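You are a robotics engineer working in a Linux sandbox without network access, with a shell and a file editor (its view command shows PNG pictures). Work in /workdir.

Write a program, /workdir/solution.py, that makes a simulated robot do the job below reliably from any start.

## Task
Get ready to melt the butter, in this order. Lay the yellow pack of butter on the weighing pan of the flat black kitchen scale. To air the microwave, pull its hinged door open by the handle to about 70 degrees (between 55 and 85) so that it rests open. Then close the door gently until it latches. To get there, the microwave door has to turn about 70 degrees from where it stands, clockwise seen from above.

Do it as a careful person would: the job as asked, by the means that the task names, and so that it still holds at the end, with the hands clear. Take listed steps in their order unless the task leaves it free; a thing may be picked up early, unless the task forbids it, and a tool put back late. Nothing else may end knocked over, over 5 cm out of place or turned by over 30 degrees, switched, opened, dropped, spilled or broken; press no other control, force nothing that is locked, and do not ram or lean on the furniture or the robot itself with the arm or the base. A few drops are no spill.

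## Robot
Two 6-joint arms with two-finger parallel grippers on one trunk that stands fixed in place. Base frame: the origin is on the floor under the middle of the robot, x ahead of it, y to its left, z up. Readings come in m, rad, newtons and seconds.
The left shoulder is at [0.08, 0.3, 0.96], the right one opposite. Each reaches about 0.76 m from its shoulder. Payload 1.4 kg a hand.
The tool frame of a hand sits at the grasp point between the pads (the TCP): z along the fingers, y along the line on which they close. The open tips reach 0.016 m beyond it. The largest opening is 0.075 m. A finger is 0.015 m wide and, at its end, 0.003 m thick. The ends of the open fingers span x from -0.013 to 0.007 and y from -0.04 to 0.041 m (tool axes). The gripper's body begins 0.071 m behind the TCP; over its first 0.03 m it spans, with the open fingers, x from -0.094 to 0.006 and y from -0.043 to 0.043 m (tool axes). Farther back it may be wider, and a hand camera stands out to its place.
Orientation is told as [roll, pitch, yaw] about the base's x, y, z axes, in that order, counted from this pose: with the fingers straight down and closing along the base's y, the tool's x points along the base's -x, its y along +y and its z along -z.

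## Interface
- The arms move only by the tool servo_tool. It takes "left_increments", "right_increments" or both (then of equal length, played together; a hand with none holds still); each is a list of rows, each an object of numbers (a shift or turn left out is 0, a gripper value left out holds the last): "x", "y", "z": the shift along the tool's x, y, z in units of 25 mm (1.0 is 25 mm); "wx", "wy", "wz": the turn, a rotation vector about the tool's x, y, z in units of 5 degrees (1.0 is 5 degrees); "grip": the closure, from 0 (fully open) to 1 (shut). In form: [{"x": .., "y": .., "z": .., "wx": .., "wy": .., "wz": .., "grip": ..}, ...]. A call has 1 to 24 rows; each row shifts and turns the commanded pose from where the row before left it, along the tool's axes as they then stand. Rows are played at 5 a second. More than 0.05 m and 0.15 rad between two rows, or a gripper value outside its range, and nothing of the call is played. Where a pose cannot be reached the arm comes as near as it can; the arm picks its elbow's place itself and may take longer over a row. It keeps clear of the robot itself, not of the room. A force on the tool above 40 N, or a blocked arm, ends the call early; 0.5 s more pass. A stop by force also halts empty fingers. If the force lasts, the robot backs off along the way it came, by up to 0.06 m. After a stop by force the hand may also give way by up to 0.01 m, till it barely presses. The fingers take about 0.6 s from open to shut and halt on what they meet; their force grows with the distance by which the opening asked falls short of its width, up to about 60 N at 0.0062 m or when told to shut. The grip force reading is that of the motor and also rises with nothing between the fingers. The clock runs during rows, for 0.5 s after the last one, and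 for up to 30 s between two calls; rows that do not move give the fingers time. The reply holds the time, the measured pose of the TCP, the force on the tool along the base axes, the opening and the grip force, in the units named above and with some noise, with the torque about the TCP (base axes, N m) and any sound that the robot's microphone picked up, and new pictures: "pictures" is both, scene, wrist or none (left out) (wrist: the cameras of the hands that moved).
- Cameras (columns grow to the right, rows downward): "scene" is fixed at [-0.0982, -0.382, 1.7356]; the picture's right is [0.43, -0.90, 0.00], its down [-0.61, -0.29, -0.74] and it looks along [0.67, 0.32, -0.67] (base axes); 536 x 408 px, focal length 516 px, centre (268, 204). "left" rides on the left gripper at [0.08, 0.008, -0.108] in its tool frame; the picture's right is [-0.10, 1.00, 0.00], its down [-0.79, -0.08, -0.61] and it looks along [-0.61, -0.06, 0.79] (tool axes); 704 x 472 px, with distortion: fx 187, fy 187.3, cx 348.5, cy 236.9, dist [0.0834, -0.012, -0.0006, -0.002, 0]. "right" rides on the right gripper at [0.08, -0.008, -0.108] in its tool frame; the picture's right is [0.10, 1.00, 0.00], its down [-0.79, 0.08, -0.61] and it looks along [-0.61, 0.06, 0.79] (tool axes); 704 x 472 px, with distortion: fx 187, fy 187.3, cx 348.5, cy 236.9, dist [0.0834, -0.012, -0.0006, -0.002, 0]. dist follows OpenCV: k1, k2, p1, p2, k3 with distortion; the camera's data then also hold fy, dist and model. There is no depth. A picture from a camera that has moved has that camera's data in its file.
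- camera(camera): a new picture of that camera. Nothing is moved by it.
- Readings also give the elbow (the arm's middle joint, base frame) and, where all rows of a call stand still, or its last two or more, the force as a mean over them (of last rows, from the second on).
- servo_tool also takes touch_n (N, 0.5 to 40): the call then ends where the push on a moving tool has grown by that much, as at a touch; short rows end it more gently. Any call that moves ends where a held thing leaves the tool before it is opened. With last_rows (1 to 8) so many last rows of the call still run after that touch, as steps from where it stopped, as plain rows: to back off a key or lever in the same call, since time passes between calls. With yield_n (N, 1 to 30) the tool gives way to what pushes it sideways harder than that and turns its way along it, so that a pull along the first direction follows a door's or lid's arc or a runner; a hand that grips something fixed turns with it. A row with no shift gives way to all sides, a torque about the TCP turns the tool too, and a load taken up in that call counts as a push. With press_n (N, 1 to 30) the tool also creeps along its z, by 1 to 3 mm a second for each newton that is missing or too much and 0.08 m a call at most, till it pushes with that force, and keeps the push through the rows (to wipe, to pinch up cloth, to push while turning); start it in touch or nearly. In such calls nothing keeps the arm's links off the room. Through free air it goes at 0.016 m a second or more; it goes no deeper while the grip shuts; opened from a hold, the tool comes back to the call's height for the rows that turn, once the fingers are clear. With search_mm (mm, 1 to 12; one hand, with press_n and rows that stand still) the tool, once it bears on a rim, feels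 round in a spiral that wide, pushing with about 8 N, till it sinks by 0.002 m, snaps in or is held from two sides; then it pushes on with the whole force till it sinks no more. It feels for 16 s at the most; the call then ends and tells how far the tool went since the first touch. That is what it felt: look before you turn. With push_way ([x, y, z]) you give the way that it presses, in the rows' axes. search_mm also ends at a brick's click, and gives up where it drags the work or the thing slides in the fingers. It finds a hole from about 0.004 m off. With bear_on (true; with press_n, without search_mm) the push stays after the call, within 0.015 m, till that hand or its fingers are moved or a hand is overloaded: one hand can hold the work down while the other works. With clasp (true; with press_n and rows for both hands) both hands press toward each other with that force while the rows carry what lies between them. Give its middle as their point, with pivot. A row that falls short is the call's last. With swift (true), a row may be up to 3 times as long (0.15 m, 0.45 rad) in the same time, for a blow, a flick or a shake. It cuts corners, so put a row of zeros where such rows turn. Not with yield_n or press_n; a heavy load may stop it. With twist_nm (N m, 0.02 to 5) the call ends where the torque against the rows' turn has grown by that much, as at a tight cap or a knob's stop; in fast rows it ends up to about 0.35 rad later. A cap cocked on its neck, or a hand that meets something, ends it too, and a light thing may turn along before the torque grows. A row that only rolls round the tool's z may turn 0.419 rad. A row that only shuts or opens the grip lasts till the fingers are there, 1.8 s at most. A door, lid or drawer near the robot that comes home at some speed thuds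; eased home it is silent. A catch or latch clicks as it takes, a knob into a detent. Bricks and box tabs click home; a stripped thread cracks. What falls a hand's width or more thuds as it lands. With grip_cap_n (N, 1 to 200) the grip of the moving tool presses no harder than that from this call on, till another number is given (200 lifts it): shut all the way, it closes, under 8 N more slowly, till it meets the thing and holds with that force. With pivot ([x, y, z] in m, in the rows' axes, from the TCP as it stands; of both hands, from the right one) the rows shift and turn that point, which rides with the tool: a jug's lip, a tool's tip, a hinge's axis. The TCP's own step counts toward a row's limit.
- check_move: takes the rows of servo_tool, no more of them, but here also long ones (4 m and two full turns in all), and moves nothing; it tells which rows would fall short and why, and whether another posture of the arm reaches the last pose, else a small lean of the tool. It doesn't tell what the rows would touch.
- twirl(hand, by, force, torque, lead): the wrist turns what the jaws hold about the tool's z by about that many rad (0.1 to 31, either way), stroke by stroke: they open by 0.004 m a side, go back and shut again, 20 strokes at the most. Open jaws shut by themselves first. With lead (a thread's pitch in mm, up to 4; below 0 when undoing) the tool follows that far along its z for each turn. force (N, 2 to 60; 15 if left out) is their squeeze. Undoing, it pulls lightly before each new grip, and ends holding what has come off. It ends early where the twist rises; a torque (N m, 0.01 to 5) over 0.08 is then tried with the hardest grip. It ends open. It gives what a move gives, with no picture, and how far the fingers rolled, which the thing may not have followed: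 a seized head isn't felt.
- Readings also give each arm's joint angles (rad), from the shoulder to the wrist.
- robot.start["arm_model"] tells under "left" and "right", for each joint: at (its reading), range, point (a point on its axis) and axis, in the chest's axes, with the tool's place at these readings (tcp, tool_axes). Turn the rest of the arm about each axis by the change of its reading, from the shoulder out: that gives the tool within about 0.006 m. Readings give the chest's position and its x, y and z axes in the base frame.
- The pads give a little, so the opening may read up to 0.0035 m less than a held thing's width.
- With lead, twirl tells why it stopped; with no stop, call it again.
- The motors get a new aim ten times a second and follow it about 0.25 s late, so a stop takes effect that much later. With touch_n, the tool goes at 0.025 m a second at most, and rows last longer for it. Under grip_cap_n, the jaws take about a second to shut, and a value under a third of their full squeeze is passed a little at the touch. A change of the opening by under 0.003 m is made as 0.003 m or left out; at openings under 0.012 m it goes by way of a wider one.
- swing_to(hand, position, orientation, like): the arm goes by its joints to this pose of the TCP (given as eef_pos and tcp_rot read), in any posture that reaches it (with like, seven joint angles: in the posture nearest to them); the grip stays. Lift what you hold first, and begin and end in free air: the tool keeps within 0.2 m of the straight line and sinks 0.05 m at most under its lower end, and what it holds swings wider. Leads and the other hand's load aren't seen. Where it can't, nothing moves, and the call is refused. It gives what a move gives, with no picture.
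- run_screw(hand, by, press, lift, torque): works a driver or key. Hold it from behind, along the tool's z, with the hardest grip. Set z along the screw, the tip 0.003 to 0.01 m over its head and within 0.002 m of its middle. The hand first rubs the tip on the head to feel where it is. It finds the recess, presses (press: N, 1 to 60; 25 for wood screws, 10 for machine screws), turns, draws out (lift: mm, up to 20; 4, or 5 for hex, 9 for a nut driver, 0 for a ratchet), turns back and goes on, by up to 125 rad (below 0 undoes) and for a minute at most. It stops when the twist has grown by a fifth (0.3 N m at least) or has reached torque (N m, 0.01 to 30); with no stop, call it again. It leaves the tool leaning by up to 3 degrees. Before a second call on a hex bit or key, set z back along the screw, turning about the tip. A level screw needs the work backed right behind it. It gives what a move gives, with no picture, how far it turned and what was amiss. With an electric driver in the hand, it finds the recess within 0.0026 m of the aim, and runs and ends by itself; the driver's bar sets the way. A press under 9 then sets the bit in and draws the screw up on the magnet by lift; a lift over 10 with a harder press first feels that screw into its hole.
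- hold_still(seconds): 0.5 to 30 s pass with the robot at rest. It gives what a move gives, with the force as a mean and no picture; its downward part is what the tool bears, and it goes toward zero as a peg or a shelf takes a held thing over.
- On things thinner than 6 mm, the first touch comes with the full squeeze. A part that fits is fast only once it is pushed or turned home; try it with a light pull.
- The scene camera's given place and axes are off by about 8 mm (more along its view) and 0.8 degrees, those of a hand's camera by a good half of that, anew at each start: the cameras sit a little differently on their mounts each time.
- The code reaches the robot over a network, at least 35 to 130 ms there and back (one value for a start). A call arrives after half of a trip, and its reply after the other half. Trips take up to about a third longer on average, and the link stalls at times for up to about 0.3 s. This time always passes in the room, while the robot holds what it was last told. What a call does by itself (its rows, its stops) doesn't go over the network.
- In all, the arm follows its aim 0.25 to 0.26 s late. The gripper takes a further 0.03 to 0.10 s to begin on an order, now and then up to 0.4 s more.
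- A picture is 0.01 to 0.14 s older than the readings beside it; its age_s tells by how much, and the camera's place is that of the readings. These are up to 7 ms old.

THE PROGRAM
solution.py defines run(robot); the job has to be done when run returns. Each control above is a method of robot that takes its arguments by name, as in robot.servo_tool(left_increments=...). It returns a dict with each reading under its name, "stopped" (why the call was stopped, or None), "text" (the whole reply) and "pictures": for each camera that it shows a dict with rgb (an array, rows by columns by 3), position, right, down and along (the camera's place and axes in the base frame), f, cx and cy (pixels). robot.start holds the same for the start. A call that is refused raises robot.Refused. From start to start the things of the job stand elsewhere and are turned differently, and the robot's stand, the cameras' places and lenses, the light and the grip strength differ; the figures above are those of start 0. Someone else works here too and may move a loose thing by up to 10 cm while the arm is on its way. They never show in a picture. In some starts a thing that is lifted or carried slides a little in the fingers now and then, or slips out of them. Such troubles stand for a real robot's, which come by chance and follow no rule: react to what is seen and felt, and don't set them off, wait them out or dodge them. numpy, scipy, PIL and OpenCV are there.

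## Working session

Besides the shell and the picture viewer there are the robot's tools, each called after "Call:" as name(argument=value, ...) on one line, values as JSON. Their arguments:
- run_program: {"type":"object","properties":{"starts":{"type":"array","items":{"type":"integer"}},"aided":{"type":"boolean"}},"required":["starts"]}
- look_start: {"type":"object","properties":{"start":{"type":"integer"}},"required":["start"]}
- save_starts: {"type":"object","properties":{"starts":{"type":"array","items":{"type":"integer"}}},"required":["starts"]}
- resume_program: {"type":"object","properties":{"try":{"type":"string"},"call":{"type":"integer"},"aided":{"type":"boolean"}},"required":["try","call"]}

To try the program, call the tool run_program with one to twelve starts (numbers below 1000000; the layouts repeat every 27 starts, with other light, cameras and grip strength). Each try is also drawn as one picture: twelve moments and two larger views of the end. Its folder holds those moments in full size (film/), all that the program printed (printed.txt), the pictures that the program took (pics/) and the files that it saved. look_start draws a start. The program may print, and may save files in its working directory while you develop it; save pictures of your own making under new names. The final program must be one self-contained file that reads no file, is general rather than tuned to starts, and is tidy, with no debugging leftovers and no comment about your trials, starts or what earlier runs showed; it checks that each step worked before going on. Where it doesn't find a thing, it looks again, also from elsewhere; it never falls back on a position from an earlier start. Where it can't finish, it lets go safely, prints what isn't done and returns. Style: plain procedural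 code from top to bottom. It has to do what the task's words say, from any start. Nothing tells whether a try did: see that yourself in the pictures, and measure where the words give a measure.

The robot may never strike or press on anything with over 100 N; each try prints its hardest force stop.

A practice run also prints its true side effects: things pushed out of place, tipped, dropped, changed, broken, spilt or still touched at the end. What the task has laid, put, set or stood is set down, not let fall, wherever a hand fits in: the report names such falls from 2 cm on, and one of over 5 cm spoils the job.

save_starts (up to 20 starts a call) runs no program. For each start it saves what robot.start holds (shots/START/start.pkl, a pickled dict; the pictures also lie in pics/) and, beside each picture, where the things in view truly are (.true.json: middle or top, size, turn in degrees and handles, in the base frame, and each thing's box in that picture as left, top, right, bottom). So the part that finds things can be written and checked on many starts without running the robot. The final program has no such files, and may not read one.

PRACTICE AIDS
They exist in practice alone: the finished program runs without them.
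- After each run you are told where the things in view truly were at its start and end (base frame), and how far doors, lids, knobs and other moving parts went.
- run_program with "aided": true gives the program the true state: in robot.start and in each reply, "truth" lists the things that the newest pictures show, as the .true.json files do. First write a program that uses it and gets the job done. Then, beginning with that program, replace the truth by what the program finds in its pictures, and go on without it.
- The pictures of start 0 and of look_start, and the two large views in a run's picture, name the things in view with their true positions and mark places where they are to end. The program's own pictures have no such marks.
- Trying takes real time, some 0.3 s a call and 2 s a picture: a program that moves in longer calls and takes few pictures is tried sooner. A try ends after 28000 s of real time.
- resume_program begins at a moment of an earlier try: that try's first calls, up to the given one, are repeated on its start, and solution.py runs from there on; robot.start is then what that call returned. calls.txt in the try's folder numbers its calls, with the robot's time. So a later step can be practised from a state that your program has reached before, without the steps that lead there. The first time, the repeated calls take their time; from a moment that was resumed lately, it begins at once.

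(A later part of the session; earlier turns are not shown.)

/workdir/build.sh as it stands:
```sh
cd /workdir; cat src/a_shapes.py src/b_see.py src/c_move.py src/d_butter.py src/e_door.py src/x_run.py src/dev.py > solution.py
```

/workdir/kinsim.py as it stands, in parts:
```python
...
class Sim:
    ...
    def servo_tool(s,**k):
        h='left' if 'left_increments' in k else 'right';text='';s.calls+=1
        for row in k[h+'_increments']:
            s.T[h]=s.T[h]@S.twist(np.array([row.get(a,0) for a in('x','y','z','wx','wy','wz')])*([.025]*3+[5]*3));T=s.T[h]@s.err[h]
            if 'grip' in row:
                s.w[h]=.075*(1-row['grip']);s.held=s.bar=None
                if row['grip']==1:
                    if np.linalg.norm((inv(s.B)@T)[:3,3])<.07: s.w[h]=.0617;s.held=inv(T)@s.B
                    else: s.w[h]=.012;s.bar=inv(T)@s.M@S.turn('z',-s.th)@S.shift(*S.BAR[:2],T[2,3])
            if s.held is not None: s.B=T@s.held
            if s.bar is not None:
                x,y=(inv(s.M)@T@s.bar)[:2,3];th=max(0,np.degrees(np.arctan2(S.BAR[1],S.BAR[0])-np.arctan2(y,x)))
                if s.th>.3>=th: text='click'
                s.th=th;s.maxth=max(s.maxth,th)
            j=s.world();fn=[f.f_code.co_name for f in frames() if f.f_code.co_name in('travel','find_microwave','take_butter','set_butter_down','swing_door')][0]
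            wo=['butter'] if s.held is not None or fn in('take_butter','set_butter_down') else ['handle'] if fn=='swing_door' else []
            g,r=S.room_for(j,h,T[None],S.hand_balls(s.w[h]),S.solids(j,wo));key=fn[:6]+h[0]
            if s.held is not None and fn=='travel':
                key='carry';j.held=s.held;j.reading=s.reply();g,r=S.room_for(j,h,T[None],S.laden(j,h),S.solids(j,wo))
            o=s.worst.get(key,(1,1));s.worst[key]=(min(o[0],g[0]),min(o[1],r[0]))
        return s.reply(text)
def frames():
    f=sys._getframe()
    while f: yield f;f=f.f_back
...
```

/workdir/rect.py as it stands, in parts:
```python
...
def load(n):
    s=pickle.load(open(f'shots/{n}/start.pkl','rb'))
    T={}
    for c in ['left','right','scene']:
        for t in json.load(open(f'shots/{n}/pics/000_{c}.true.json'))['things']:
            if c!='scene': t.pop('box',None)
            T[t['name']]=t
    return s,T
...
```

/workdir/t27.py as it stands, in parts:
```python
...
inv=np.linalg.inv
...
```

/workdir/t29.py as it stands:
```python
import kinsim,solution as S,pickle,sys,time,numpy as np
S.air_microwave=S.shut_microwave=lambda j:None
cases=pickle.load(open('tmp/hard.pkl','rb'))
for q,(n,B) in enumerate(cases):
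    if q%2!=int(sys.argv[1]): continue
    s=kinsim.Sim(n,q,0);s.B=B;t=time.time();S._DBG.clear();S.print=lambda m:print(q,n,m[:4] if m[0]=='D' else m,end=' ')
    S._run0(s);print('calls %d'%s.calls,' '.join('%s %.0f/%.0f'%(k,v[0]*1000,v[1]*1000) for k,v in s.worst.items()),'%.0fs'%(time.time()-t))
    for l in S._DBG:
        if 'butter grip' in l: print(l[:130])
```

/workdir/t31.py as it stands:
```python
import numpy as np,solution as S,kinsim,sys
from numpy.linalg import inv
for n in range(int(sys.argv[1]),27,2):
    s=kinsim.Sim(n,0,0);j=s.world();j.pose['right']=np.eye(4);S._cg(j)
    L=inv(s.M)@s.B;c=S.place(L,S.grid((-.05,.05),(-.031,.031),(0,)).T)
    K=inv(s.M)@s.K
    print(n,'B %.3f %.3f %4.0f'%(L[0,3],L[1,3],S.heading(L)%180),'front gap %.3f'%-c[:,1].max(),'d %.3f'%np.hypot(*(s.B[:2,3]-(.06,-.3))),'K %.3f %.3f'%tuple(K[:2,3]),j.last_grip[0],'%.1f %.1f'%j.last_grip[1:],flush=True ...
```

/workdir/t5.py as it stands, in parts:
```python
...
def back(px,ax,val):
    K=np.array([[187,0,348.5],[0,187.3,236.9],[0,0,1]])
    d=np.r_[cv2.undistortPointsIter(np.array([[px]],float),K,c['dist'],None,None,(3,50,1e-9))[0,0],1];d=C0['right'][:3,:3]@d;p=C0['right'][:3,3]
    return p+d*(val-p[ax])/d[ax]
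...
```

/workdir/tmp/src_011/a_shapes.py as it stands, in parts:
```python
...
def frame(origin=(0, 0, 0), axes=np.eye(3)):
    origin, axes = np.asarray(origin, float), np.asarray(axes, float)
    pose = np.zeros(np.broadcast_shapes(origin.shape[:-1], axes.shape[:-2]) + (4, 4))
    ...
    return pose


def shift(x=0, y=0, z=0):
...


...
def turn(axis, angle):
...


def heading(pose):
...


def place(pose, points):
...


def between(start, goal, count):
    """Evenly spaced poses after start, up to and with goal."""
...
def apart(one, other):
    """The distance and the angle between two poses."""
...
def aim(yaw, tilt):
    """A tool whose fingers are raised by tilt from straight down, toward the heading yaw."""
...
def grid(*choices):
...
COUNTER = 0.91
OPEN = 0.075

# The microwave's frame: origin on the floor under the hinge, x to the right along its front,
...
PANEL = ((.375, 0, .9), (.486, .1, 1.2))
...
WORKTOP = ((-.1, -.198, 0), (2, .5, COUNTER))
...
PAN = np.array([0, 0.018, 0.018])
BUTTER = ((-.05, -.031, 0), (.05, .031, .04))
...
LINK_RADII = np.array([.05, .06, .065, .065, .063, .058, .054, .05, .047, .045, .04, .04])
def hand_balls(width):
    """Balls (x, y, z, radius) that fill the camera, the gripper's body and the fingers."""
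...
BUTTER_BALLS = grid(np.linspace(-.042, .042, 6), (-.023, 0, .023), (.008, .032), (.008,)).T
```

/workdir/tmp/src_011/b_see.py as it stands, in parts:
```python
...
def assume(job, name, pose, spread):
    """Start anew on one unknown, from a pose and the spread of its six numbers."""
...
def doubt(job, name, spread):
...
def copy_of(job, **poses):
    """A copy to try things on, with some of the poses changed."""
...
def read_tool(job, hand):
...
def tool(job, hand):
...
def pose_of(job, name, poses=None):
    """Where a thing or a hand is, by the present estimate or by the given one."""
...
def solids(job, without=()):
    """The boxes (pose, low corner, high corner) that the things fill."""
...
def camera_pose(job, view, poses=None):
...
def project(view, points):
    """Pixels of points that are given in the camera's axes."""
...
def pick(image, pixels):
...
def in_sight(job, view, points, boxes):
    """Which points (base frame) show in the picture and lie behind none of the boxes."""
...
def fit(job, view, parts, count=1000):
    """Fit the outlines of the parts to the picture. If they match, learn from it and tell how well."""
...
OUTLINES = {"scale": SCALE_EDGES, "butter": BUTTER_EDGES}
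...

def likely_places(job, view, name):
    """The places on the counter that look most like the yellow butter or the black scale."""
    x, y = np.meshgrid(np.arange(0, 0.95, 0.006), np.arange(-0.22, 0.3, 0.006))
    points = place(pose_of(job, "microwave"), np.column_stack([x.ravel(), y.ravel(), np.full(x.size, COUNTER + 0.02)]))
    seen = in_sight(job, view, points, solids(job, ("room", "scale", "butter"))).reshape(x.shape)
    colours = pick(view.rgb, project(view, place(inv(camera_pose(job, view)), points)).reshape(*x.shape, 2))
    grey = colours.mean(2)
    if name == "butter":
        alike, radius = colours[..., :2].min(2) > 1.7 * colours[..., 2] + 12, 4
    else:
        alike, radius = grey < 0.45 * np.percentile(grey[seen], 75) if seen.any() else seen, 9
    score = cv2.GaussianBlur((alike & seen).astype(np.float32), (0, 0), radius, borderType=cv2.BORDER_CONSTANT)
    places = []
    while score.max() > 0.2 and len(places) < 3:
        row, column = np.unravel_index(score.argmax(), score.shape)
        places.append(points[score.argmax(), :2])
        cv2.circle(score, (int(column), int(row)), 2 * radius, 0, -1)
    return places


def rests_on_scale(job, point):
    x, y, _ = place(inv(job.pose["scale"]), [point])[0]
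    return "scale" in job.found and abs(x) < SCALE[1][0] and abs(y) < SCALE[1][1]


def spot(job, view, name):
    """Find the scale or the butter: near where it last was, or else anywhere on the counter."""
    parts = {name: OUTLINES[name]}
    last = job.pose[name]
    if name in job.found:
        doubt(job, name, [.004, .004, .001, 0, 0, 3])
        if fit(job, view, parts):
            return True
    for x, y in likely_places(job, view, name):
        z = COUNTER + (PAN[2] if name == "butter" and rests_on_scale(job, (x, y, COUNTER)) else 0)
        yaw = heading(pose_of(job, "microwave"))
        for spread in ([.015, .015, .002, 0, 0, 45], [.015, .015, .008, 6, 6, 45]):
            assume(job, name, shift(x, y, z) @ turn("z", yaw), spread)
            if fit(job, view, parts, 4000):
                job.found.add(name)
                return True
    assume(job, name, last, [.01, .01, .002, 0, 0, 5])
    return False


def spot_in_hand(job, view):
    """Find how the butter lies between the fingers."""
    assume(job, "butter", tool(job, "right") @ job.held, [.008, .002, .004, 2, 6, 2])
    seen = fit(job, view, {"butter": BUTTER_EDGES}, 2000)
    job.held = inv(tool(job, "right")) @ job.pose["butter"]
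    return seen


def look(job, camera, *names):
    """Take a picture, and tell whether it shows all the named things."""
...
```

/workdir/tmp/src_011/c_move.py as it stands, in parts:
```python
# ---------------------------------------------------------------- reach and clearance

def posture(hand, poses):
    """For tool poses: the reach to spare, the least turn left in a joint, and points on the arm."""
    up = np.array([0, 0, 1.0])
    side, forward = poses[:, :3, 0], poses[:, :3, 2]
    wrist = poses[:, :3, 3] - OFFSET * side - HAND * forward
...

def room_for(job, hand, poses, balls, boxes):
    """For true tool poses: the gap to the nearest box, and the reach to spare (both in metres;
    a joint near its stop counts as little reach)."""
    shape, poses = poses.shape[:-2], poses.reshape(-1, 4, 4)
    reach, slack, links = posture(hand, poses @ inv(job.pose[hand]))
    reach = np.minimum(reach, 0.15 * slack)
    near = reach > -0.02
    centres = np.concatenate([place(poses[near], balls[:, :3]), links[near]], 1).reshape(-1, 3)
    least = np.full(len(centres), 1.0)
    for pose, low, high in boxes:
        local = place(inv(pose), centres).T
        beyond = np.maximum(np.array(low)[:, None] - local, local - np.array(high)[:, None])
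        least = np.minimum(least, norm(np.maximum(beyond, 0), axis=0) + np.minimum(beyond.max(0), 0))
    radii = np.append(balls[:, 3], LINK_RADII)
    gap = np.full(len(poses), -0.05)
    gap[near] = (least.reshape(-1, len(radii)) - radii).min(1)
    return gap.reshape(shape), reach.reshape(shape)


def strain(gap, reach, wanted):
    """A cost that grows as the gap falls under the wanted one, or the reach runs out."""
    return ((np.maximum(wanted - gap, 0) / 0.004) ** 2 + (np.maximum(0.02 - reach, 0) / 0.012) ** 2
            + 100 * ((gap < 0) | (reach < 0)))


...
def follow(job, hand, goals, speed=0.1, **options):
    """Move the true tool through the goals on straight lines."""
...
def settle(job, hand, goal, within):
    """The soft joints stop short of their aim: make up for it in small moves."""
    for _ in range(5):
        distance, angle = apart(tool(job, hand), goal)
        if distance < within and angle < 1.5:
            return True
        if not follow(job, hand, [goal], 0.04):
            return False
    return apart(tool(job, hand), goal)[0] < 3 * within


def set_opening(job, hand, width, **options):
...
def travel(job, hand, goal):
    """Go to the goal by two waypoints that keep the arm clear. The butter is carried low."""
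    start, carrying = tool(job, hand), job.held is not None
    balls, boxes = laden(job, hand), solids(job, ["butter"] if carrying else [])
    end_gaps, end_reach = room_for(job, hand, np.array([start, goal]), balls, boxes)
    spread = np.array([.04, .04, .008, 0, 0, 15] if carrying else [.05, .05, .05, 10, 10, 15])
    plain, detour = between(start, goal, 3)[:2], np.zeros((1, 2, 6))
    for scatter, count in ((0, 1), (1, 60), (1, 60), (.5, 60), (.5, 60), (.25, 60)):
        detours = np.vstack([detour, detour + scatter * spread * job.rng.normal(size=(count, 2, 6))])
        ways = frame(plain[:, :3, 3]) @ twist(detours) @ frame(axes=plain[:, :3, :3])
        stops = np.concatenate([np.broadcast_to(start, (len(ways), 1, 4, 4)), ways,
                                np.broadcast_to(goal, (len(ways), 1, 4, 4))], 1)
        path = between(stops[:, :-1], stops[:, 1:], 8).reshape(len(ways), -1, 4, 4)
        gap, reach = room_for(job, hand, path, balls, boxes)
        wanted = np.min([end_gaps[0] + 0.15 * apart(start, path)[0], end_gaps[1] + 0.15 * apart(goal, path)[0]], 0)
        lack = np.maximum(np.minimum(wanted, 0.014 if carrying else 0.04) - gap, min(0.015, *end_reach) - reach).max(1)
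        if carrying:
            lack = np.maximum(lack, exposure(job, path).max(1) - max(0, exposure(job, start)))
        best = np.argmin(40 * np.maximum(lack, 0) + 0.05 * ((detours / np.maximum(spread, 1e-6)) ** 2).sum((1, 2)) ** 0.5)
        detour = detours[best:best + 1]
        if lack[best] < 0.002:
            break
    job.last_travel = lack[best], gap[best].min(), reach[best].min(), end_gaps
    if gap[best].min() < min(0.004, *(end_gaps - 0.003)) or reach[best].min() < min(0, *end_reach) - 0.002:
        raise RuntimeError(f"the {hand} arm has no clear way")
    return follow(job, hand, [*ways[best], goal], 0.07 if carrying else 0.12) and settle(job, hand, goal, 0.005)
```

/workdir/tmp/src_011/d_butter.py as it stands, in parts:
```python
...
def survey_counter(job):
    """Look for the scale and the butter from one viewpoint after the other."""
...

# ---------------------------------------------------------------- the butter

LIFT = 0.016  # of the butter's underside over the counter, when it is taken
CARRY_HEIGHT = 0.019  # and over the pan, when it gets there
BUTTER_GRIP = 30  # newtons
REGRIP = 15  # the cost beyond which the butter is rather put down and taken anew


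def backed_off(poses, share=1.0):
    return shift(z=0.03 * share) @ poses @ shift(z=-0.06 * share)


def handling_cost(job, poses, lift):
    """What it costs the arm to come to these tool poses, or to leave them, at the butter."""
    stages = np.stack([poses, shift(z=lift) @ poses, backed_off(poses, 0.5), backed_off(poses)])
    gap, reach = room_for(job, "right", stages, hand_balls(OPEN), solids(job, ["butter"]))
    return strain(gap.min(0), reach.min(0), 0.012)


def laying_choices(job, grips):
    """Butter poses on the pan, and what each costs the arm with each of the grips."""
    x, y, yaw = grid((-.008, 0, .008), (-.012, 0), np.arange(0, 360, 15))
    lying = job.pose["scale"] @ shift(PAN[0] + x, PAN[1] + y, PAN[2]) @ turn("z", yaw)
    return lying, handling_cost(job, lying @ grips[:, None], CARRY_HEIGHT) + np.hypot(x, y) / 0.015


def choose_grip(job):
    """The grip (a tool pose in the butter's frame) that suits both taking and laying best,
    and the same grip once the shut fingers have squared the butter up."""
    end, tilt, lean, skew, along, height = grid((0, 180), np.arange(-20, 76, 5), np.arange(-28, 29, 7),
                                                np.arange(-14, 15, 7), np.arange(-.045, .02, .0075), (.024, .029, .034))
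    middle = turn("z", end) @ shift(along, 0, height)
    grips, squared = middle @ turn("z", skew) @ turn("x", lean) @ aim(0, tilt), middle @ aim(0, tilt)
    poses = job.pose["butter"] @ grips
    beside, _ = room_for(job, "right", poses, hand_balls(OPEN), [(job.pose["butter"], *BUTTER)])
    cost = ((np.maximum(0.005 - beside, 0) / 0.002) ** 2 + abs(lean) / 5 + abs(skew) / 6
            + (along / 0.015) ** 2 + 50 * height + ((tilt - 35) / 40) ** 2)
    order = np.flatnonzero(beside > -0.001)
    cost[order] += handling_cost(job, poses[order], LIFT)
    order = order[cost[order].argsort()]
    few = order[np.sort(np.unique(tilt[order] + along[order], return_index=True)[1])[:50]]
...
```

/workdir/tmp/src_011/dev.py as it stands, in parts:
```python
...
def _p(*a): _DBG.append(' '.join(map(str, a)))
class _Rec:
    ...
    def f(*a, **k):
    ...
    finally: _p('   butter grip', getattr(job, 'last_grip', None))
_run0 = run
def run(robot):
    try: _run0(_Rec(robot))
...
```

```bash
cd /workdir && python - <<'E'
import re
p='src/c_move.py';s=open(p).read()
old=s[s.index('def room_for('):s.index('def strain(')]
new='''def gap_to(boxes, centres, radii):
    """The least gap between the boxes and each set of balls."""
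    points = centres.reshape(-1, 3)
    least = np.full(len(points), 1.0)
    for pose, low, high in boxes:
        local = place(inv(pose), points).T
        beyond = np.maximum(np.array(low)[:, None] - local, local - np.array(high)[:, None])
        least = np.minimum(least, norm(np.maximum(beyond, 0), axis=0) + np.minimum(beyond.max(0), 0))
    return (least.reshape(centres.shape[:-1]) - radii).min(-1)


def room_for(job, hand, poses, balls, boxes):
    """For true tool poses: the gap to the nearest box, and the reach to spare (both in metres;
    a joint near its stop counts as little reach)."""
    shape, poses = poses.shape[:-2], poses.reshape(-1, 4, 4)
    reach, slack, links = posture(hand, poses @ inv(job.pose[hand]))
    reach = np.minimum(reach, 0.15 * slack)
    near = reach > -0.02
    centres = np.concatenate([place(poses[near], balls[:, :3]), links[near]], 1)
    gap = np.full(len(poses), -0.05)
    gap[near] = gap_to(boxes, centres, np.append(balls[:, 3], LINK_RADII))
    return gap.reshape(shape), reach.reshape(shape)


'''
s=s.replace(old,new)
s=s.replace('''    """A cost that grows as the gap falls under the wanted one, or the reach runs out."""
    return ((np.maximum(wanted - gap, 0) / 0.004) ** 2 + (np.maximum(0.02 - reach, 0) / 0.012) ** 2
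            + 100 * ((gap < 0) | (reach < 0)))''','''    """A cost that grows as the gap falls under the wanted one, or the reach runs out."""
    return ((np.maximum(wanted - gap, 0) / 0.004) ** 2 + (np.maximum(0.02 - reach, 0) / 0.012) ** 2
            + IMPOSSIBLE * ((gap < 0) | (reach < 0)))''')
s=s.replace('''# ---------------------------------------------------------------- reach and clearance

''','''# ---------------------------------------------------------------- reach and clearance

IMPOSSIBLE = 100  # the cost of a pose that collides or is out of reach


''')
s=s.replace('''        if not follow(job, hand, [goal], 0.04):
            return False
    return apart''','''        if distance > 0.03 or not follow(job, hand, [goal], 0.04):
            return False
    return apart''')
s=s.replace('''    if gap[best].min() < min(0.004, *(end_gaps - 0.003)) or reach[best].min() < min(0, *end_reach) - 0.002:
        raise''','''    if (end_gaps[1] < -0.003 or gap[best].min() < min(0.004, *(end_gaps - 0.003))
            or reach[best].min() < min(0, end_reach[0]) - 0.005):
        raise''')
open(p,'w').write(s)

p='src/d_butter.py';s=open(p).read()
head=s[:s.index('# ---------------------------------------------------------------- the butter')]
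body='''# ---------------------------------------------------------------- the butter

LIFT = 0.016  # of the butter's underside over the counter, when it is taken
CARRY_HEIGHT = 0.019  # and over the pan, when it gets there
BUTTER_GRIP, BUTTER_PRESS = 30, 4  # newtons
AWKWARD = 11  # the cost of a grip beyond which the butter is rather drawn nearer first


def backed_off(poses, share=1.0):
    return shift(z=0.03 * share) @ poses @ shift(z=-0.06 * share)


def handling_cost(job, poses, lift):
    """What it costs the arm to come to these tool poses at the butter, to lift it, or to leave it."""
    stages = np.stack([poses, lift @ poses, backed_off(poses, 0.5), backed_off(poses)])
    gap, reach = room_for(job, "right", stages, hand_balls(OPEN), solids(job, ["butter"]))
    return strain(gap.min(0), reach.min(0), 0.012)


def clear_of_keys(job):
    """The shift that takes the butter off the microwave's front, so that it can be lifted."""
    front = pose_of(job, "microwave")
    x, y, _ = place(inv(front) @ job.pose["butter"], BUTTER_BALLS[:, :3]).T
    return shift(*-front[:3, 1] * np.max(y + 0.033, initial=0, where=x < PANEL[1][0] + 0.015))


def laying_choices(job, grips):
    """Butter poses on the pan, and what each costs the arm with each of the grips."""
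    x, y, yaw = grid((-.008, 0, .008), (-.012, 0), np.arange(0, 360, 15))
    lying = job.pose["scale"] @ shift(PAN[0] + x, PAN[1] + y, PAN[2]) @ turn("z", yaw)
    return lying, handling_cost(job, lying @ grips[:, None], shift(z=CARRY_HEIGHT)) + np.hypot(x, y) / 0.015


def choose_grip(job):
    """The grip (a tool pose in the butter's frame) that suits both taking and laying best,
    the same grip once the shut fingers have squared the butter up, and its cost."""
    end, tilt, lean, skew, along, height = grid((0, 180), np.arange(-20, 71, 5), (-7, 0, 7), np.arange(-14, 15, 7),
                                                np.arange(-.03, .02, .0075), (.024, .029, .034))
    middle = turn("z", end) @ shift(along, 0, height)
    grips, squared = middle @ turn("z", skew) @ turn("x", lean) @ aim(0, tilt), middle @ aim(0, tilt)
    balls = hand_balls(OPEN)
    beside = gap_to([(frame(), *BUTTER)], place(grips, balls[:, :3]), balls[:, 3])
    cost = (handling_cost(job, job.pose["butter"] @ grips, shift(z=LIFT) @ clear_of_keys(job))
            + (np.maximum(0.005 - beside, 0) / 0.0015) ** 2 + abs(lean) / 5 + abs(skew) / 6
            + (along / 0.015) ** 2 + 50 * height + ((tilt - 35) / 40) ** 2)
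    order = cost.argsort()
    few = order[np.sort(np.unique(tilt[order] + along[order], return_index=True)[1])[:40]]
    total = cost[few] + laying_choices(job, squared[few])[1].min(1)
    best = few[total.argmin()]
    job.last_grip = [round(v[best], 4) for v in (end, tilt, lean, skew, along, height, beside)], cost[best], total.min() - cost[best]
    return grips[best], squared[best], total.min()


def choose_drag(job):
    """The shift along the counter that brings the butter to a plain grip, and the tool pose that
    sets the shut fingertips on its top."""
    butter = job.pose["butter"]
    x, y = grid(np.arange(-.12, .13, .015), np.arange(-.12, .13, .015))
    end, tilt = grid((0, 180), (25, 40, 53))
    plain = turn("z", end) @ shift(-.005, 0, .031) @ aim(0, tilt)
    way = between(butter, shift(x, y) @ butter, 3)
    others = solids(job, ["butter", "room"])
    gap_now, gap = (gap_to(others, place(poses, BUTTER_BALLS[:, :3]), BUTTER_BALLS[:, 3]) for poses in (butter, way))
    inset = (inv(pose_of(job, "microwave")) @ way[:, -1])[:, 1, 3] - WORKTOP[0][1]
    cost = (handling_cost(job, way[:, -1:] @ plain, shift(z=LIFT)).min(1) + strain(gap[:, -1], 1, 0.02)
            + IMPOSSIBLE * ((inset < 0.055) | (gap.min(1) < min(gap_now, 0.01))) + abs(np.hypot(x, y) - 0.04) / 0.04)
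    drag = shift(x, y)[cost.argmin()]

    along, yaw, tilt, roll = grid(np.arange(-.03, .04, .01), np.arange(-50, 71, 10), np.arange(20, 76, 5),
                                  np.arange(-75, 76, 25))
    tips = (butter @ shift(along, 0, BUTTER[1][2]))[:, :3, 3]
    poses = frame(tips) @ aim(yaw, tilt) @ turn("z", roll) @ shift(z=-FINGERTIP)
    stages = np.stack([shift(z=0.03) @ poses, poses, drag @ poses, shift(z=0.03) @ drag @ poses])
    gap, reach = room_for(job, "right", stages, hand_balls(0), solids(job, ["butter"]))
    effort = strain(gap.min(0), reach.min(0), 0.02) + (along / 0.02) ** 2 + (tilt / 60) ** 2 + abs(roll) / 60
    job.last_grip = drag[:2, 3], cost.min(), [v[effort.argmin()] for v in (along, yaw, tilt, roll, gap.min(0), reach.min(0), effort)]
    if cost.min() > IMPOSSIBLE or effort.min() > IMPOSSIBLE:
        raise RuntimeError("the butter lies out of the hand's reach")
    return drag, poses[effort.argmin()]


def still_there(job, planned):
    """Look at the butter, and tell whether it lies about where the move was planned for."""
    seen = look(job, "right", "butter")
    distance, angle = apart(planned, job.pose["butter"])
    return seen and distance < 0.012 and angle < 8


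def drag_butter(job):
    """Press the shut fingertips on the butter and draw it over the counter."""
    drag, on_top = choose_drag(job)
    planned = job.pose["butter"]
    set_opening(job, "right", 0, grip_cap_n=BUTTER_GRIP)
    if travel(job, "right", shift(z=0.03) @ on_top) and still_there(job, planned):
        over = shift(z=0.012) @ job.pose["butter"] @ inv(planned) @ on_top
        if follow(job, "right", [over], 0.04) and settle(job, "right", over, 0.004):
            here, down = tool(job, "right"), -read_tool(job, "right")[2, :3]
            follow(job, "right", [here] * 8 + [drag @ here], 0.04, press_n=BUTTER_PRESS, push_way=down.tolist())
            assume(job, "butter", drag @ job.pose["butter"], [.012, .012, .001, 0, 0, 12])
        follow(job, "right", [shift(z=0.035) @ tool(job, "right")], 0.05)


def holds_butter(job):
    return job.held is not None and 0.052 < job.reading["right_width"] < 0.07


def level_at(job, height):
    """The tool pose that holds the butter level where it is, with its underside at that height."""
    butter = tool(job, "right") @ job.held
    return shift(*butter[:2, 3], height) @ turn("z", heading(butter)) @ inv(job.held)


def set_butter_down(job):
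    """Lower the butter onto what is under it, open the fingers and draw back."""
    ground = job.pose["scale"][2, 3] + PAN[2] * rests_on_scale(job, job.pose["butter"][:3, 3])
    for _ in range(3):
        if holds_butter(job) and job.pose["butter"][2, 3] > ground + 0.001:
            follow(job, "right", [level_at(job, ground - 0.002)], 0.02)
    job.held = None
    set_opening(job, "right", OPEN)
    follow(job, "right", [backed_off(tool(job, "right"))], 0.06)
    x, y = job.pose["butter"][:2, 3]
    assume(job, "butter", shift(x, y, ground) @ turn("z", heading(job.pose["butter"])), [.005, .005, .002, 0, 0, 4])


def take_butter(job, grip, squared):
    """Come to the butter in stages, with a look before each, grip it and lift it a little."""
    planned = job.pose["butter"]
    if not travel(job, "right", backed_off(planned @ grip)):
        return False
    if job.reading["right_width"] < OPEN - 0.002:
        set_opening(job, "right", OPEN)
    for share, within in ((0.5, 0.004), (0, 0.0025)):
        there = still_there(job, planned)
        goal = backed_off(job.pose["butter"] @ grip, share)
        if not (there and follow(job, "right", [goal], 0.05) and settle(job, "right", goal, within)):
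            follow(job, "right", [backed_off(planned @ grip)], 0.06)
            return False
    set_opening(job, "right", 0, grip_cap_n=BUTTER_GRIP)
    job.held = inv(squared)
    job.pose["butter"] = tool(job, "right") @ job.held
    clear = clear_of_keys(job) @ tool(job, "right")
    lifted = shift(z=LIFT) @ clear
    if (holds_butter(job) and follow(job, "right", [shift(z=0.003) @ clear, lifted], 0.04)
            and settle(job, "right", lifted, 0.005) and holds_butter(job)):
        return True
    set_butter_down(job)
    return False


def lay_butter(job):
    """Carry the butter until the pictures show it over the pan, and set it down."""
    for _ in range(5):
        near = off_pan(job) < 0.05
        if not look(job, "right", "butter", *["scale"] * near) and near:
            look(job, "scene", "scale")
        lying, cost = laying_choices(job, inv(job.held)[None])
        distance, angle = apart(job.pose["butter"], shift(z=CARRY_HEIGHT) @ lying)
        best = np.argmin(cost[0] + angle / 40 + distance / 0.05)
        if not holds_butter(job) or cost.min() > IMPOSSIBLE or (distance[best] < 0.007 and angle[best] < 10):
            break
        if not travel(job, "right", shift(z=CARRY_HEIGHT) @ lying[best] @ inv(job.held)):
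            break
    set_butter_down(job)


def off_pan(job):
    """How far the butter's underside is from the middle of the pan; a tilt counts too."""
    pose = shift(*-PAN) @ inv(job.pose["scale"]) @ job.pose["butter"]
    return max(norm(pose[:3, 3]), 0.2 * norm(pose[:2, 2]))


def weigh_butter(job):
    survey_counter(job)
    for _ in range(12):
        if off_pan(job) < 0.022:
            return
        grip, squared, cost = choose_grip(job)
        if cost > AWKWARD:
            drag_butter(job)
        elif take_butter(job, grip, squared):
            lay_butter(job)
        if not look(job, "right", "butter", *["scale"] * (off_pan(job) < 0.05)):
            survey_counter(job)
    raise RuntimeError("the butter does not come to lie on the pan")


'''
open(p,'w').write(head+body)
p='src/a_shapes.py';s=open(p).read()
s=s.replace("OPEN = 0.075\n","OPEN, FINGERTIP = 0.075, 0.016  # the widest opening, and how far the tips reach beyond the TCP\n")
open(p,'w').write(s)
p='src/dev.py';s=open(p).read()
s=s.replace("_run0 = run\n","""_cd = choose_drag
def choose_drag(job):
    try: return _cd(job)
    finally: _p('   butter drag', getattr(job, 'last_grip', None))
_run0 = run
""")
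open(p,'w').write(s)
E
sh build.sh; (python t31.py 0 > tmp/k0.txt & python t31.py 1 > tmp/k1.txt; wait; cat tmp/k0.txt tmp/k1.txt | sort -n | cut -d' ' -f1,14- | head -30); cat t27.py
```

```text
0 0.006 [180.0, 55.0, 0.0, -7.0, -0.015, 0.034, 0.0048] 5.2 0.0
1 0.651 0.006 [0.0, 35.0, 0.0, 0.0, -0.0075, 0.029, 0.0065] 1.8 0.0
2 0.613 -0.028 [180.0, 45.0, 0.0, 0.0, 0.0, 0.029, 0.0065] 1.5 0.0
3 0.067 [180.0, 55.0, 0.0, 0.0, -0.0225, 0.034, 0.0065] 5.9 0.0
4 0.653 0.006 [0.0, 45.0, 0.0, 7.0, 0.0, 0.029, 0.005] 2.7 0.0
5 0.644 0.006 [180.0, 35.0, 0.0, 0.0, 0.0, 0.029, 0.0065] 1.5 0.0
6 0.660 0.006 [180.0, 45.0, -7.0, -7.0, 0.0075, 0.034, 0.0037] 5.6 0.0
7 0.663 0.006 [0.0, 35.0, 0.0, 0.0, 0.0, 0.029, 0.0065] 1.5 0.0
8 0.006 [0.0, 45.0, 0.0, 0.0, 0.0, 0.029, 0.0065] 1.5 0.0
9 0.030 [180.0, 50.0, 0.0, 0.0, 0.0, 0.029, 0.0065] 1.6 0.0
10 0.037 [180.0, 40.0, 0.0, 0.0, 0.0, 0.029, 0.0065] 1.5 0.0
11 0.006 [180.0, 45.0, 0.0, 0.0, 0.0, 0.029, 0.0065] 1.5 0.0
12 0.006 [0.0, 40.0, 0.0, 0.0, 0.0, 0.029, 0.0065] 1.5 0.0
13 0.613 0.039 [0.0, 55.0, 0.0, 0.0, -0.015, 0.029, 0.0065] 2.9 0.0
14 0.612 0.045 [180.0, 60.0, 0.0, 7.0, -0.0225, 0.034, 0.0048] 5.5 0.0
15 -0.019 [180.0, 35.0, 0.0, 0.0, 0.0, 0.029, 0.0065] 1.5 0.0
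16 0.077 [0.0, 50.0, 0.0, 0.0, 0.0, 0.029, 0.0065] 1.6 0.0
17 K 0.613 0.047 [0.0, 45.0, 0.0, 0.0, 0.0, 0.029, 0.0065] 1.5 0.0
18 0.060 [180.0, 50.0, 0.0, 0.0, -0.0075, 0.029, 0.0065] 2.0 0.0
19 0.613 0.036 [0.0, 55.0, 7.0, 7.0, 0.0075, 0.029, 0.0036] 6.0 0.0
20 0.006 [0.0, 35.0, 0.0, 0.0, 0.0, 0.029, 0.0065] 1.5 0.0
21 0.006 [0.0, 35.0, 0.0, 0.0, 0.0, 0.029, 0.0065] 1.5 0.0
22 0.042 [180.0, 55.0, 0.0, 0.0, -0.0075, 0.024, 0.0065] 1.9 0.2
23 0.612 0.052 [180.0, 45.0, 0.0, 0.0, 0.0, 0.029, 0.0065] 1.5 0.0
24 0.005 [180.0, 45.0, 0.0, -7.0, -0.015, 0.029, 0.005] 3.9 0.0
25 0.573 0.006 [180.0, 60.0, 0.0, 7.0, 0.0, 0.034, 0.0048] 3.3 0.0
26 0.006 [180.0, 35.0, 0.0, 0.0, 0.0, 0.029, 0.0065] 1.5 0.0
"""sample moved butter; record best grip cost"""
import numpy as np,pickle,sys,time,warnings;warnings.simplefilter("ignore")
import solution as S,fake
inv=np.linalg.inv
def moved(job,rng):
    M=S.pose_of(job,'microwave');B0=job.pose['butter'];K=job.pose['scale']
    for _ in range(1000):
        a=rng.uniform(0,6.3);B=S.shift(*(rng.uniform(.05,.1)*np.array([np.cos(a),np.sin(a)])))@B0
        g=S.grid((-.05,0,.05),(-.031,0,.031),(0,)).T;c=S.place(inv(M)@B,g);k=S.place(inv(K)@B,g)
        if c[:,1].min()>-.2 and not((c[:,0]<.49)&(c[:,1]>-.006)).any() and not((abs(k[:,0])<.09)&(abs(k[:,1])<.115)).any() and c[:,0].max()<.72: return B
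if __name__=='__main__':
    seed=int(sys.argv[1]);out=[]
    for n in range(27):
        for k in range(3):
            job=fake.mk(n);B=moved(job,np.random.default_rng([seed,n,k]))
            if B is None: continue
            job.pose['butter']=B
            try: S._cg(job)
            except RuntimeError: pass
            out.append((n,B,job.last_grip))
    pickle.dump(out,open('tmp/moved%d.pkl'%seed,'wb'))
```

```bash
cd /workdir && python - <<'E'
p='src/b_see.py';s=open(p).read()
old=s[s.index('def likely_places('):s.index('def rests_on_scale(')]
new='''def likely_places(job, view, name):
    """The places on the counter that look most like the yellow butter or the black scale."""
    x, y = np.meshgrid(np.arange(0, 0.95, 0.006), np.arange(-0.22, 0.3, 0.006))
    points = place(pose_of(job, "microwave") @ shift(z=COUNTER + 0.02), np.stack([x, y, 0 * x], -1))
    camera = camera_pose(job, view)
    seen = in_sight(job, view, points.reshape(-1, 3), solids(job, ("room", "scale", "butter"))).reshape(x.shape)
    colours = pick(view.rgb, project(view, place(inv(camera), points)))
    if name == "butter":
        alike, radius = colours[..., :2].min(2) > 1.7 * colours[..., 2] + 12, 4
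    else:
        seen &= camera[2, 3] - points[..., 2] > 0.2 * norm(camera[:3, 3] - points, axis=2)
        brightness = colours.max(2)
        alike, radius = brightness < 0.45 * np.percentile(brightness[seen], 75) if seen.any() else seen, 9
    score = cv2.GaussianBlur((alike & seen).astype(np.float32), (0, 0), radius, borderType=cv2.BORDER_CONSTANT)
    places = []
    while score.max() > 0.2 and len(places) < 3:
        row, column = np.unravel_index(score.argmax(), score.shape)
        places.append(points[row, column, :2])
        cv2.circle(score, (int(column), int(row)), 2 * radius, 0, -1)
    return places


'''
s=s.replace(old,new)
old=s[s.index('def spot(job, view, name):'):s.index('def spot_in_hand(')]
new='''def spot(job, view, name):
    """Find the scale or the butter: near where it last was, or else anywhere clear of the microwave."""
    parts = {name: OUTLINES[name]}
    if name in job.found:
        doubt(job, name, [.004, .004, .001, 0, 0, 3])
        if fit(job, view, parts):
            return True
    for x, y in likely_places(job, view, name):
        z = COUNTER + (PAN[2] if name == "butter" and rests_on_scale(job, (x, y, COUNTER)) else 0)
        for spread in ([.015, .015, .002, 0, 0, 45], [.015, .015, .008, 6, 6, 45]):
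            trial = copy_of(job)
            assume(trial, name, shift(x, y, z) @ turn("z", heading(job.pose["microwave"])), spread)
            if fit(trial, view, parts, 4000) and gap_to(solids(trial, ("room", "scale", "butter")),
                                                        place(trial.pose[name], parts[name][:, 0]), 0) > -0.015:
                job.pose, job.cov = trial.pose, trial.cov
                job.found.add(name)
                return True
    return False


'''
s=s.replace(old,new)
open(p,'w').write(s)

p='kinsim.py';s=open(p).read()
s=s.replace("        for row in k[h+'_increments']:\n","        for i,row in enumerate(k[h+'_increments']):\n            if 'press_n' in k and i==0: s.T[h]=S.shift(z=-.012)@s.T[h]\n            T0=s.T[h]\n")
s=s.replace("            if 'grip' in row:\n","            if 'press_n' in k: s.B=S.shift(*(s.T[h]-T0)[:2,3])@s.B\n            if 'grip' in row:\n")
s=s.replace("                if row['grip']==1:\n","                if row['grip']==1 and 'drag_butter' not in [f.f_code.co_name for f in frames()]:\n")
s=s.replace("'set_butter_down','swing_door')][0]","'set_butter_down','swing_door','drag_butter')][0]").replace("fn in('take_butter','set_butter_down')","fn in('take_butter','set_butter_down','drag_butter')")
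open(p,'w').write(s)
p='t29.py';s=open(p).read()
s=s.replace("cases=pickle.load(open('tmp/hard.pkl','rb'))","cases=pickle.load(open('tmp/hard.pkl','rb'))+[(3,S.shift(.778,-.08,.91)@S.turn('z',-176))]").replace("if 'butter grip' in l: print(l[:130])","if 'butter grip' in l or 'butter drag' in l: print(__import__('re').sub(r'(\\.\\d{3})\\d+',r'\\1',l)[:150])")
open(p,'w').write(s)
E
sh build.sh;(timeout 500 python t29.py 0 > tmp/k0.txt 2>&1 & timeout 500 python t29.py 1 > tmp/k1.txt 2>&1; wait; cut -c1-200 tmp/k0.txt tmp/k1.txt)
```

```text
Traceback (most recent call last):
  File "/workdir/t29.py", line 7, in <module>
    S._run0(s);print('calls %d'%s.calls,' '.join('%s %.0f/%.0f'%(k,v[0]*1000,v[1]*1000) for k,v in s.worst.items()),'%.0fs'%(time.time()-t))
    ~~~~~~~^^^
  File "/workdir/solution.py", line 1100, in run
    step(job)
    ~~~~^^^^^
  File "/workdir/solution.py", line 965, in weigh_butter
    if not look(job, "right", "butter", *["scale"] * (off_pan(job) < 0.05)):
                                         ~~~~~~~~~~^~~~~~~~~~~~~~~~~~~~~~~
TypeError: can't multiply sequence by non-int of type 'numpy.bool'
Traceback (most recent call last):
  File "/workdir/t29.py", line 7, in <module>
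    S._run0(s);print('calls %d'%s.calls,' '.join('%s %.0f/%.0f'%(k,v[0]*1000,v[1]*1000) for k,v in s.worst.items()),'%.0fs'%(time.time()-t))
    ~~~~~~~^^^
  File "/workdir/solution.py", line 1100, in run
    step(job)
    ~~~~^^^^^
  File "/workdir/solution.py", line 965, in weigh_butter
    if not look(job, "right", "butter", *["scale"] * (off_pan(job) < 0.05)):
                                         ~~~~~~~~~~^~~~~~~~~~~~~~~~~~~~~~~
TypeError: can't multiply sequence by non-int of type 'numpy.bool'
```

```bash
cd /workdir && python - <<'E'
p='src/d_butter.py';s=open(p).read()
s=s.replace('''        near = off_pan(job) < 0.05
        if not look(job, "right", "butter", *["scale"] * near) and near:
            look(job, "scene", "scale")
''','''        look_at_butter(job)
''')
s=s.replace('''        if not look(job, "right", "butter", *["scale"] * (off_pan(job) < 0.05)):''','''        if not look_at_butter(job):''')
old=s[s.index('def off_pan('):s.index('def weigh_butter(')]
s=s.replace(old,'')
s=s.replace('def lay_butter(',old+'''def look_at_butter(job):
    """Look at the butter and, when it is by the pan, at the scale too."""
    if off_pan(job) > 0.05:
        return look(job, "right", "butter")
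    return look(job, "right", "butter", "scale") or (job.seen >= {"butter"} and look(job, "scene", "scale"))


def lay_butter(''')
open(p,'w').write(s)
E
sh build.sh;(timeout 500 python t29.py 0 > tmp/k0.txt 2>&1 & timeout 500 python t29.py 1 > tmp/k1.txt 2>&1; wait; cut -c1-200 tmp/k0.txt tmp/k1.txt)
```

```text
0 14 Done calls 20 find_mr 38/20 travelr 18/13 drag_br 9/28 take_br 10/13 carry 12/17 set_bur 8/85 20s
   butter grip ([180.0, 70.0, 7.0, 14.0, -0.015, 0.034, 0.001], 144.424, 135.215)
   butter drag (array([-0.12, -0.09]), 4.323, [6.938e-18, 20.0, 60.0, -50.0, 0.019, 0.026, 1.838])
   butter grip ([180.0, 55.0, 0.0, 0.0, 0.0, 0.024, 0.006], 1.984, 0.187)
2 17 Done calls 20 find_mr 31/21 travelr 23/20 drag_br 23/40 take_br 13/20 carry 18/43 set_bur 11/43 22s
   butter grip ([0.0, 55.0, -7.0, -14.0, -0.022, 0.029, 0.001], 18.320, 0.0)
   butter drag (array([-0.045,  0.015]), 0.185, [6.938e-18, -20.0, 50.0, 0.0, 0.023, 0.036, 0.694])
   butter grip ([0.0, 40.0, 0.0, 0.0, 0.0, 0.029, 0.006], 1.465, 0.0)
4 3 Done calls 20 find_mr 39/21 travelr 22/21 drag_br 21/22 take_br 12/22 carry 10/32 set_bur 11/66 12s
   butter grip ([180.0, 55.0, -7.0, 14.0, -0.03, 0.034, 0.003], 122.296, 0.0)
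   butter drag (array([-0.075, -0.015]), 0.912, [6.938e-18, 0.0, 70.0, 50.0, 0.021, 0.020, 2.194])
   butter grip ([180.0, 55.0, 0.0, 0.0, 0.0, 0.034, 0.006], 1.950, 0.0)
6 19 Not done: lay the butter on the scale; open the microwave's door; shut the door (the butter lies out of the hand's reach). calls 3 find_mr 37/21 travelr 159/49 17s
   butter grip ([0.0, 55.0, 7.0, 14.0, 0.0, 0.029, 0.001], 116.530, 0.0)
   butter drag (array([-0.12, -0.12]), 284.243, [6.938e-18, -30.0, 45.0, 0.0, 0.018, 0.016, 0.704])
8 25 Not done: lay the butter on the scale; open the microwave's door; shut the door (the butter lies out of the hand's reach). calls 3 find_mr 36/21 travelr 164/53 18s
   butter grip ([180.0, 65.0, 7.0, 14.0, 0.007, 0.034, 0.001], 13.786, 8.125)
   butter drag (array([-0.105, -0.105]), 283.789, [6.938e-18, -10.0, 45.0, 0.0, 0.018, 0.025, 0.686])
10 3 Done calls 20 find_mr 35/21 travelr 23/24 drag_br 28/25 take_br 10/23 carry 17/33 set_bur 13/43 15s
   butter grip ([180.0, 60.0, 7.0, -7.0, -0.03, 0.034, 0.005], 131.835, 0.0)
   butter drag (array([-0.09, -0.03]), 1.391, [6.938e-18, 0.0, 75.0, 50.0, 0.027, 0.023, 2.395])
   butter grip ([180.0, 55.0, 0.0, 0.0, 0.0, 0.029, 0.006], 1.883, 0.0)
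1 3 Done calls 20 find_mr 33/21 travelr 23/15 drag_br 22/17 take_br 10/23 carry 13/34 set_bur 8/54 15s
   butter grip ([180.0, 60.0, 7.0, 0.0, -0.03, 0.029, 0.005], 113.712, 0.923)
   butter drag (array([-0.075, -0.045]), 1.245, [0.010, 10.0, 70.0, 25.0, 0.022, 0.015, 2.186])
   butter grip ([180.0, 55.0, 0.0, 0.0, 0.0, 0.024, 0.006], 1.637, 0.187)
3 21 Done calls 20 find_mr 38/19 travelr 22/39 drag_br 22/43 take_br 12/70 carry 16/51 set_bur 12/25 28s
   butter grip ([0.0, 55.0, 0.0, -14.0, -0.03, 0.034, 0.002], 127.667, 0.0)
   butter drag (array([-0.03 ,  0.045]), 0.352, [6.938e-18, -50.0, 50.0, 0.0, 0.021, 0.040, 0.694])
   butter grip ([0.0, 45.0, 0.0, 0.0, 0.0, 0.029, 0.006], 1.512, 0.0)
5 6 Not done: lay the butter on the scale; open the microwave's door; shut the door (the butter lies out of the hand's reach). calls 3 find_mr 68/21 travelr 150/50 15s
   butter grip ([0.0, 55.0, 7.0, 14.0, 0.015, 0.029, 0.001], 136.759, 0.0)
   butter drag (array([-0.12,  0.12]), 209.855, [6.938e-18, 0.0, 45.0, 0.0, 0.019, 0.106, 0.587])
7 17 Done calls 20 find_mr 36/21 travelr 11/14 drag_br 18/16 take_br 11/16 carry 14/36 set_bur 12/23 22s
   butter grip ([0.0, 60.0, -7.0, -14.0, -0.022, 0.029, 0.001], 163.397, 0.923)
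   butter drag (array([-0.12, -0.03]), 4.582, [6.938e-18, 10.0, 55.0, 0.0, 0.020, 0.013, 1.120])
   butter grip ([0.0, 45.0, 0.0, 0.0, 0.0, 0.029, 0.006], 1.677, 0.0)
9 0 Done calls 20 find_mr 38/21 travelr 22/18 drag_br 22/20 take_br 8/17 carry 13/29 set_bur 18/28 18s
   butter grip ([180.0, 60.0, 0.0, -14.0, 0.0, 0.034, 0.002], 144.020, 0.0)
   butter drag (array([-0.06,  0.03]), 1.177, [6.938e-18, 10.0, 60.0, -50.0, 0.021, 0.017, 1.869])
   butter grip ([180.0, 55.0, 0.0, 0.0, 0.0, 0.034, 0.006], 3.108, 0.0)
11 3 Done calls 20 find_mr 26/21 travelr 24/24 drag_br 19/25 take_br 12/19 carry 19/29 set_bur 11/81 10s
   butter grip ([180.0, 60.0, 0.0, 7.0, -0.03, 0.034, 0.004], 131.101, 0.0)
   butter drag (array([-0.09 , -0.015]), 1.336, [6.938e-18, 20.0, 70.0, -75.0, 0.019, 0.024, 2.655])
   butter grip ([180.0, 55.0, 0.0, 0.0, 0.0, 0.034, 0.006], 1.952, 0.0)
```

```bash
cd /workdir && python - <<'E'
import pickle,numpy as np,solution as S,kinsim
from numpy.linalg import inv
cases=pickle.load(open('tmp/hard.pkl','rb'))
for q in (5,6,8):
    n,B=cases[q];s=kinsim.Sim(n,0,0);L=inv(s.M)@B;L0=inv(s.M)@s.B
    print(q,n,B[:2,3],S.heading(B),'rel',L[:2,3],'orig',L0[:2,3],'scale',(inv(s.M)@s.K)[:2,3])
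E
```

```text
5 6 [ 0.5727 -0.3173] -95.0 rel [ 0.4826 -0.0425] orig [ 0.4879 -0.1089] scale [0.6597 0.0064]
6 19 [ 0.6345 -0.2093] -72.0 rel [ 0.3626 -0.0751] orig [ 0.4349 -0.1167] scale [0.6131 0.0361]
8 25 [ 0.6651 -0.2065] 110.05986823743969 rel [ 0.3383 -0.1056] orig [ 0.3825 -0.1266] scale [0.5728 0.0057]
```

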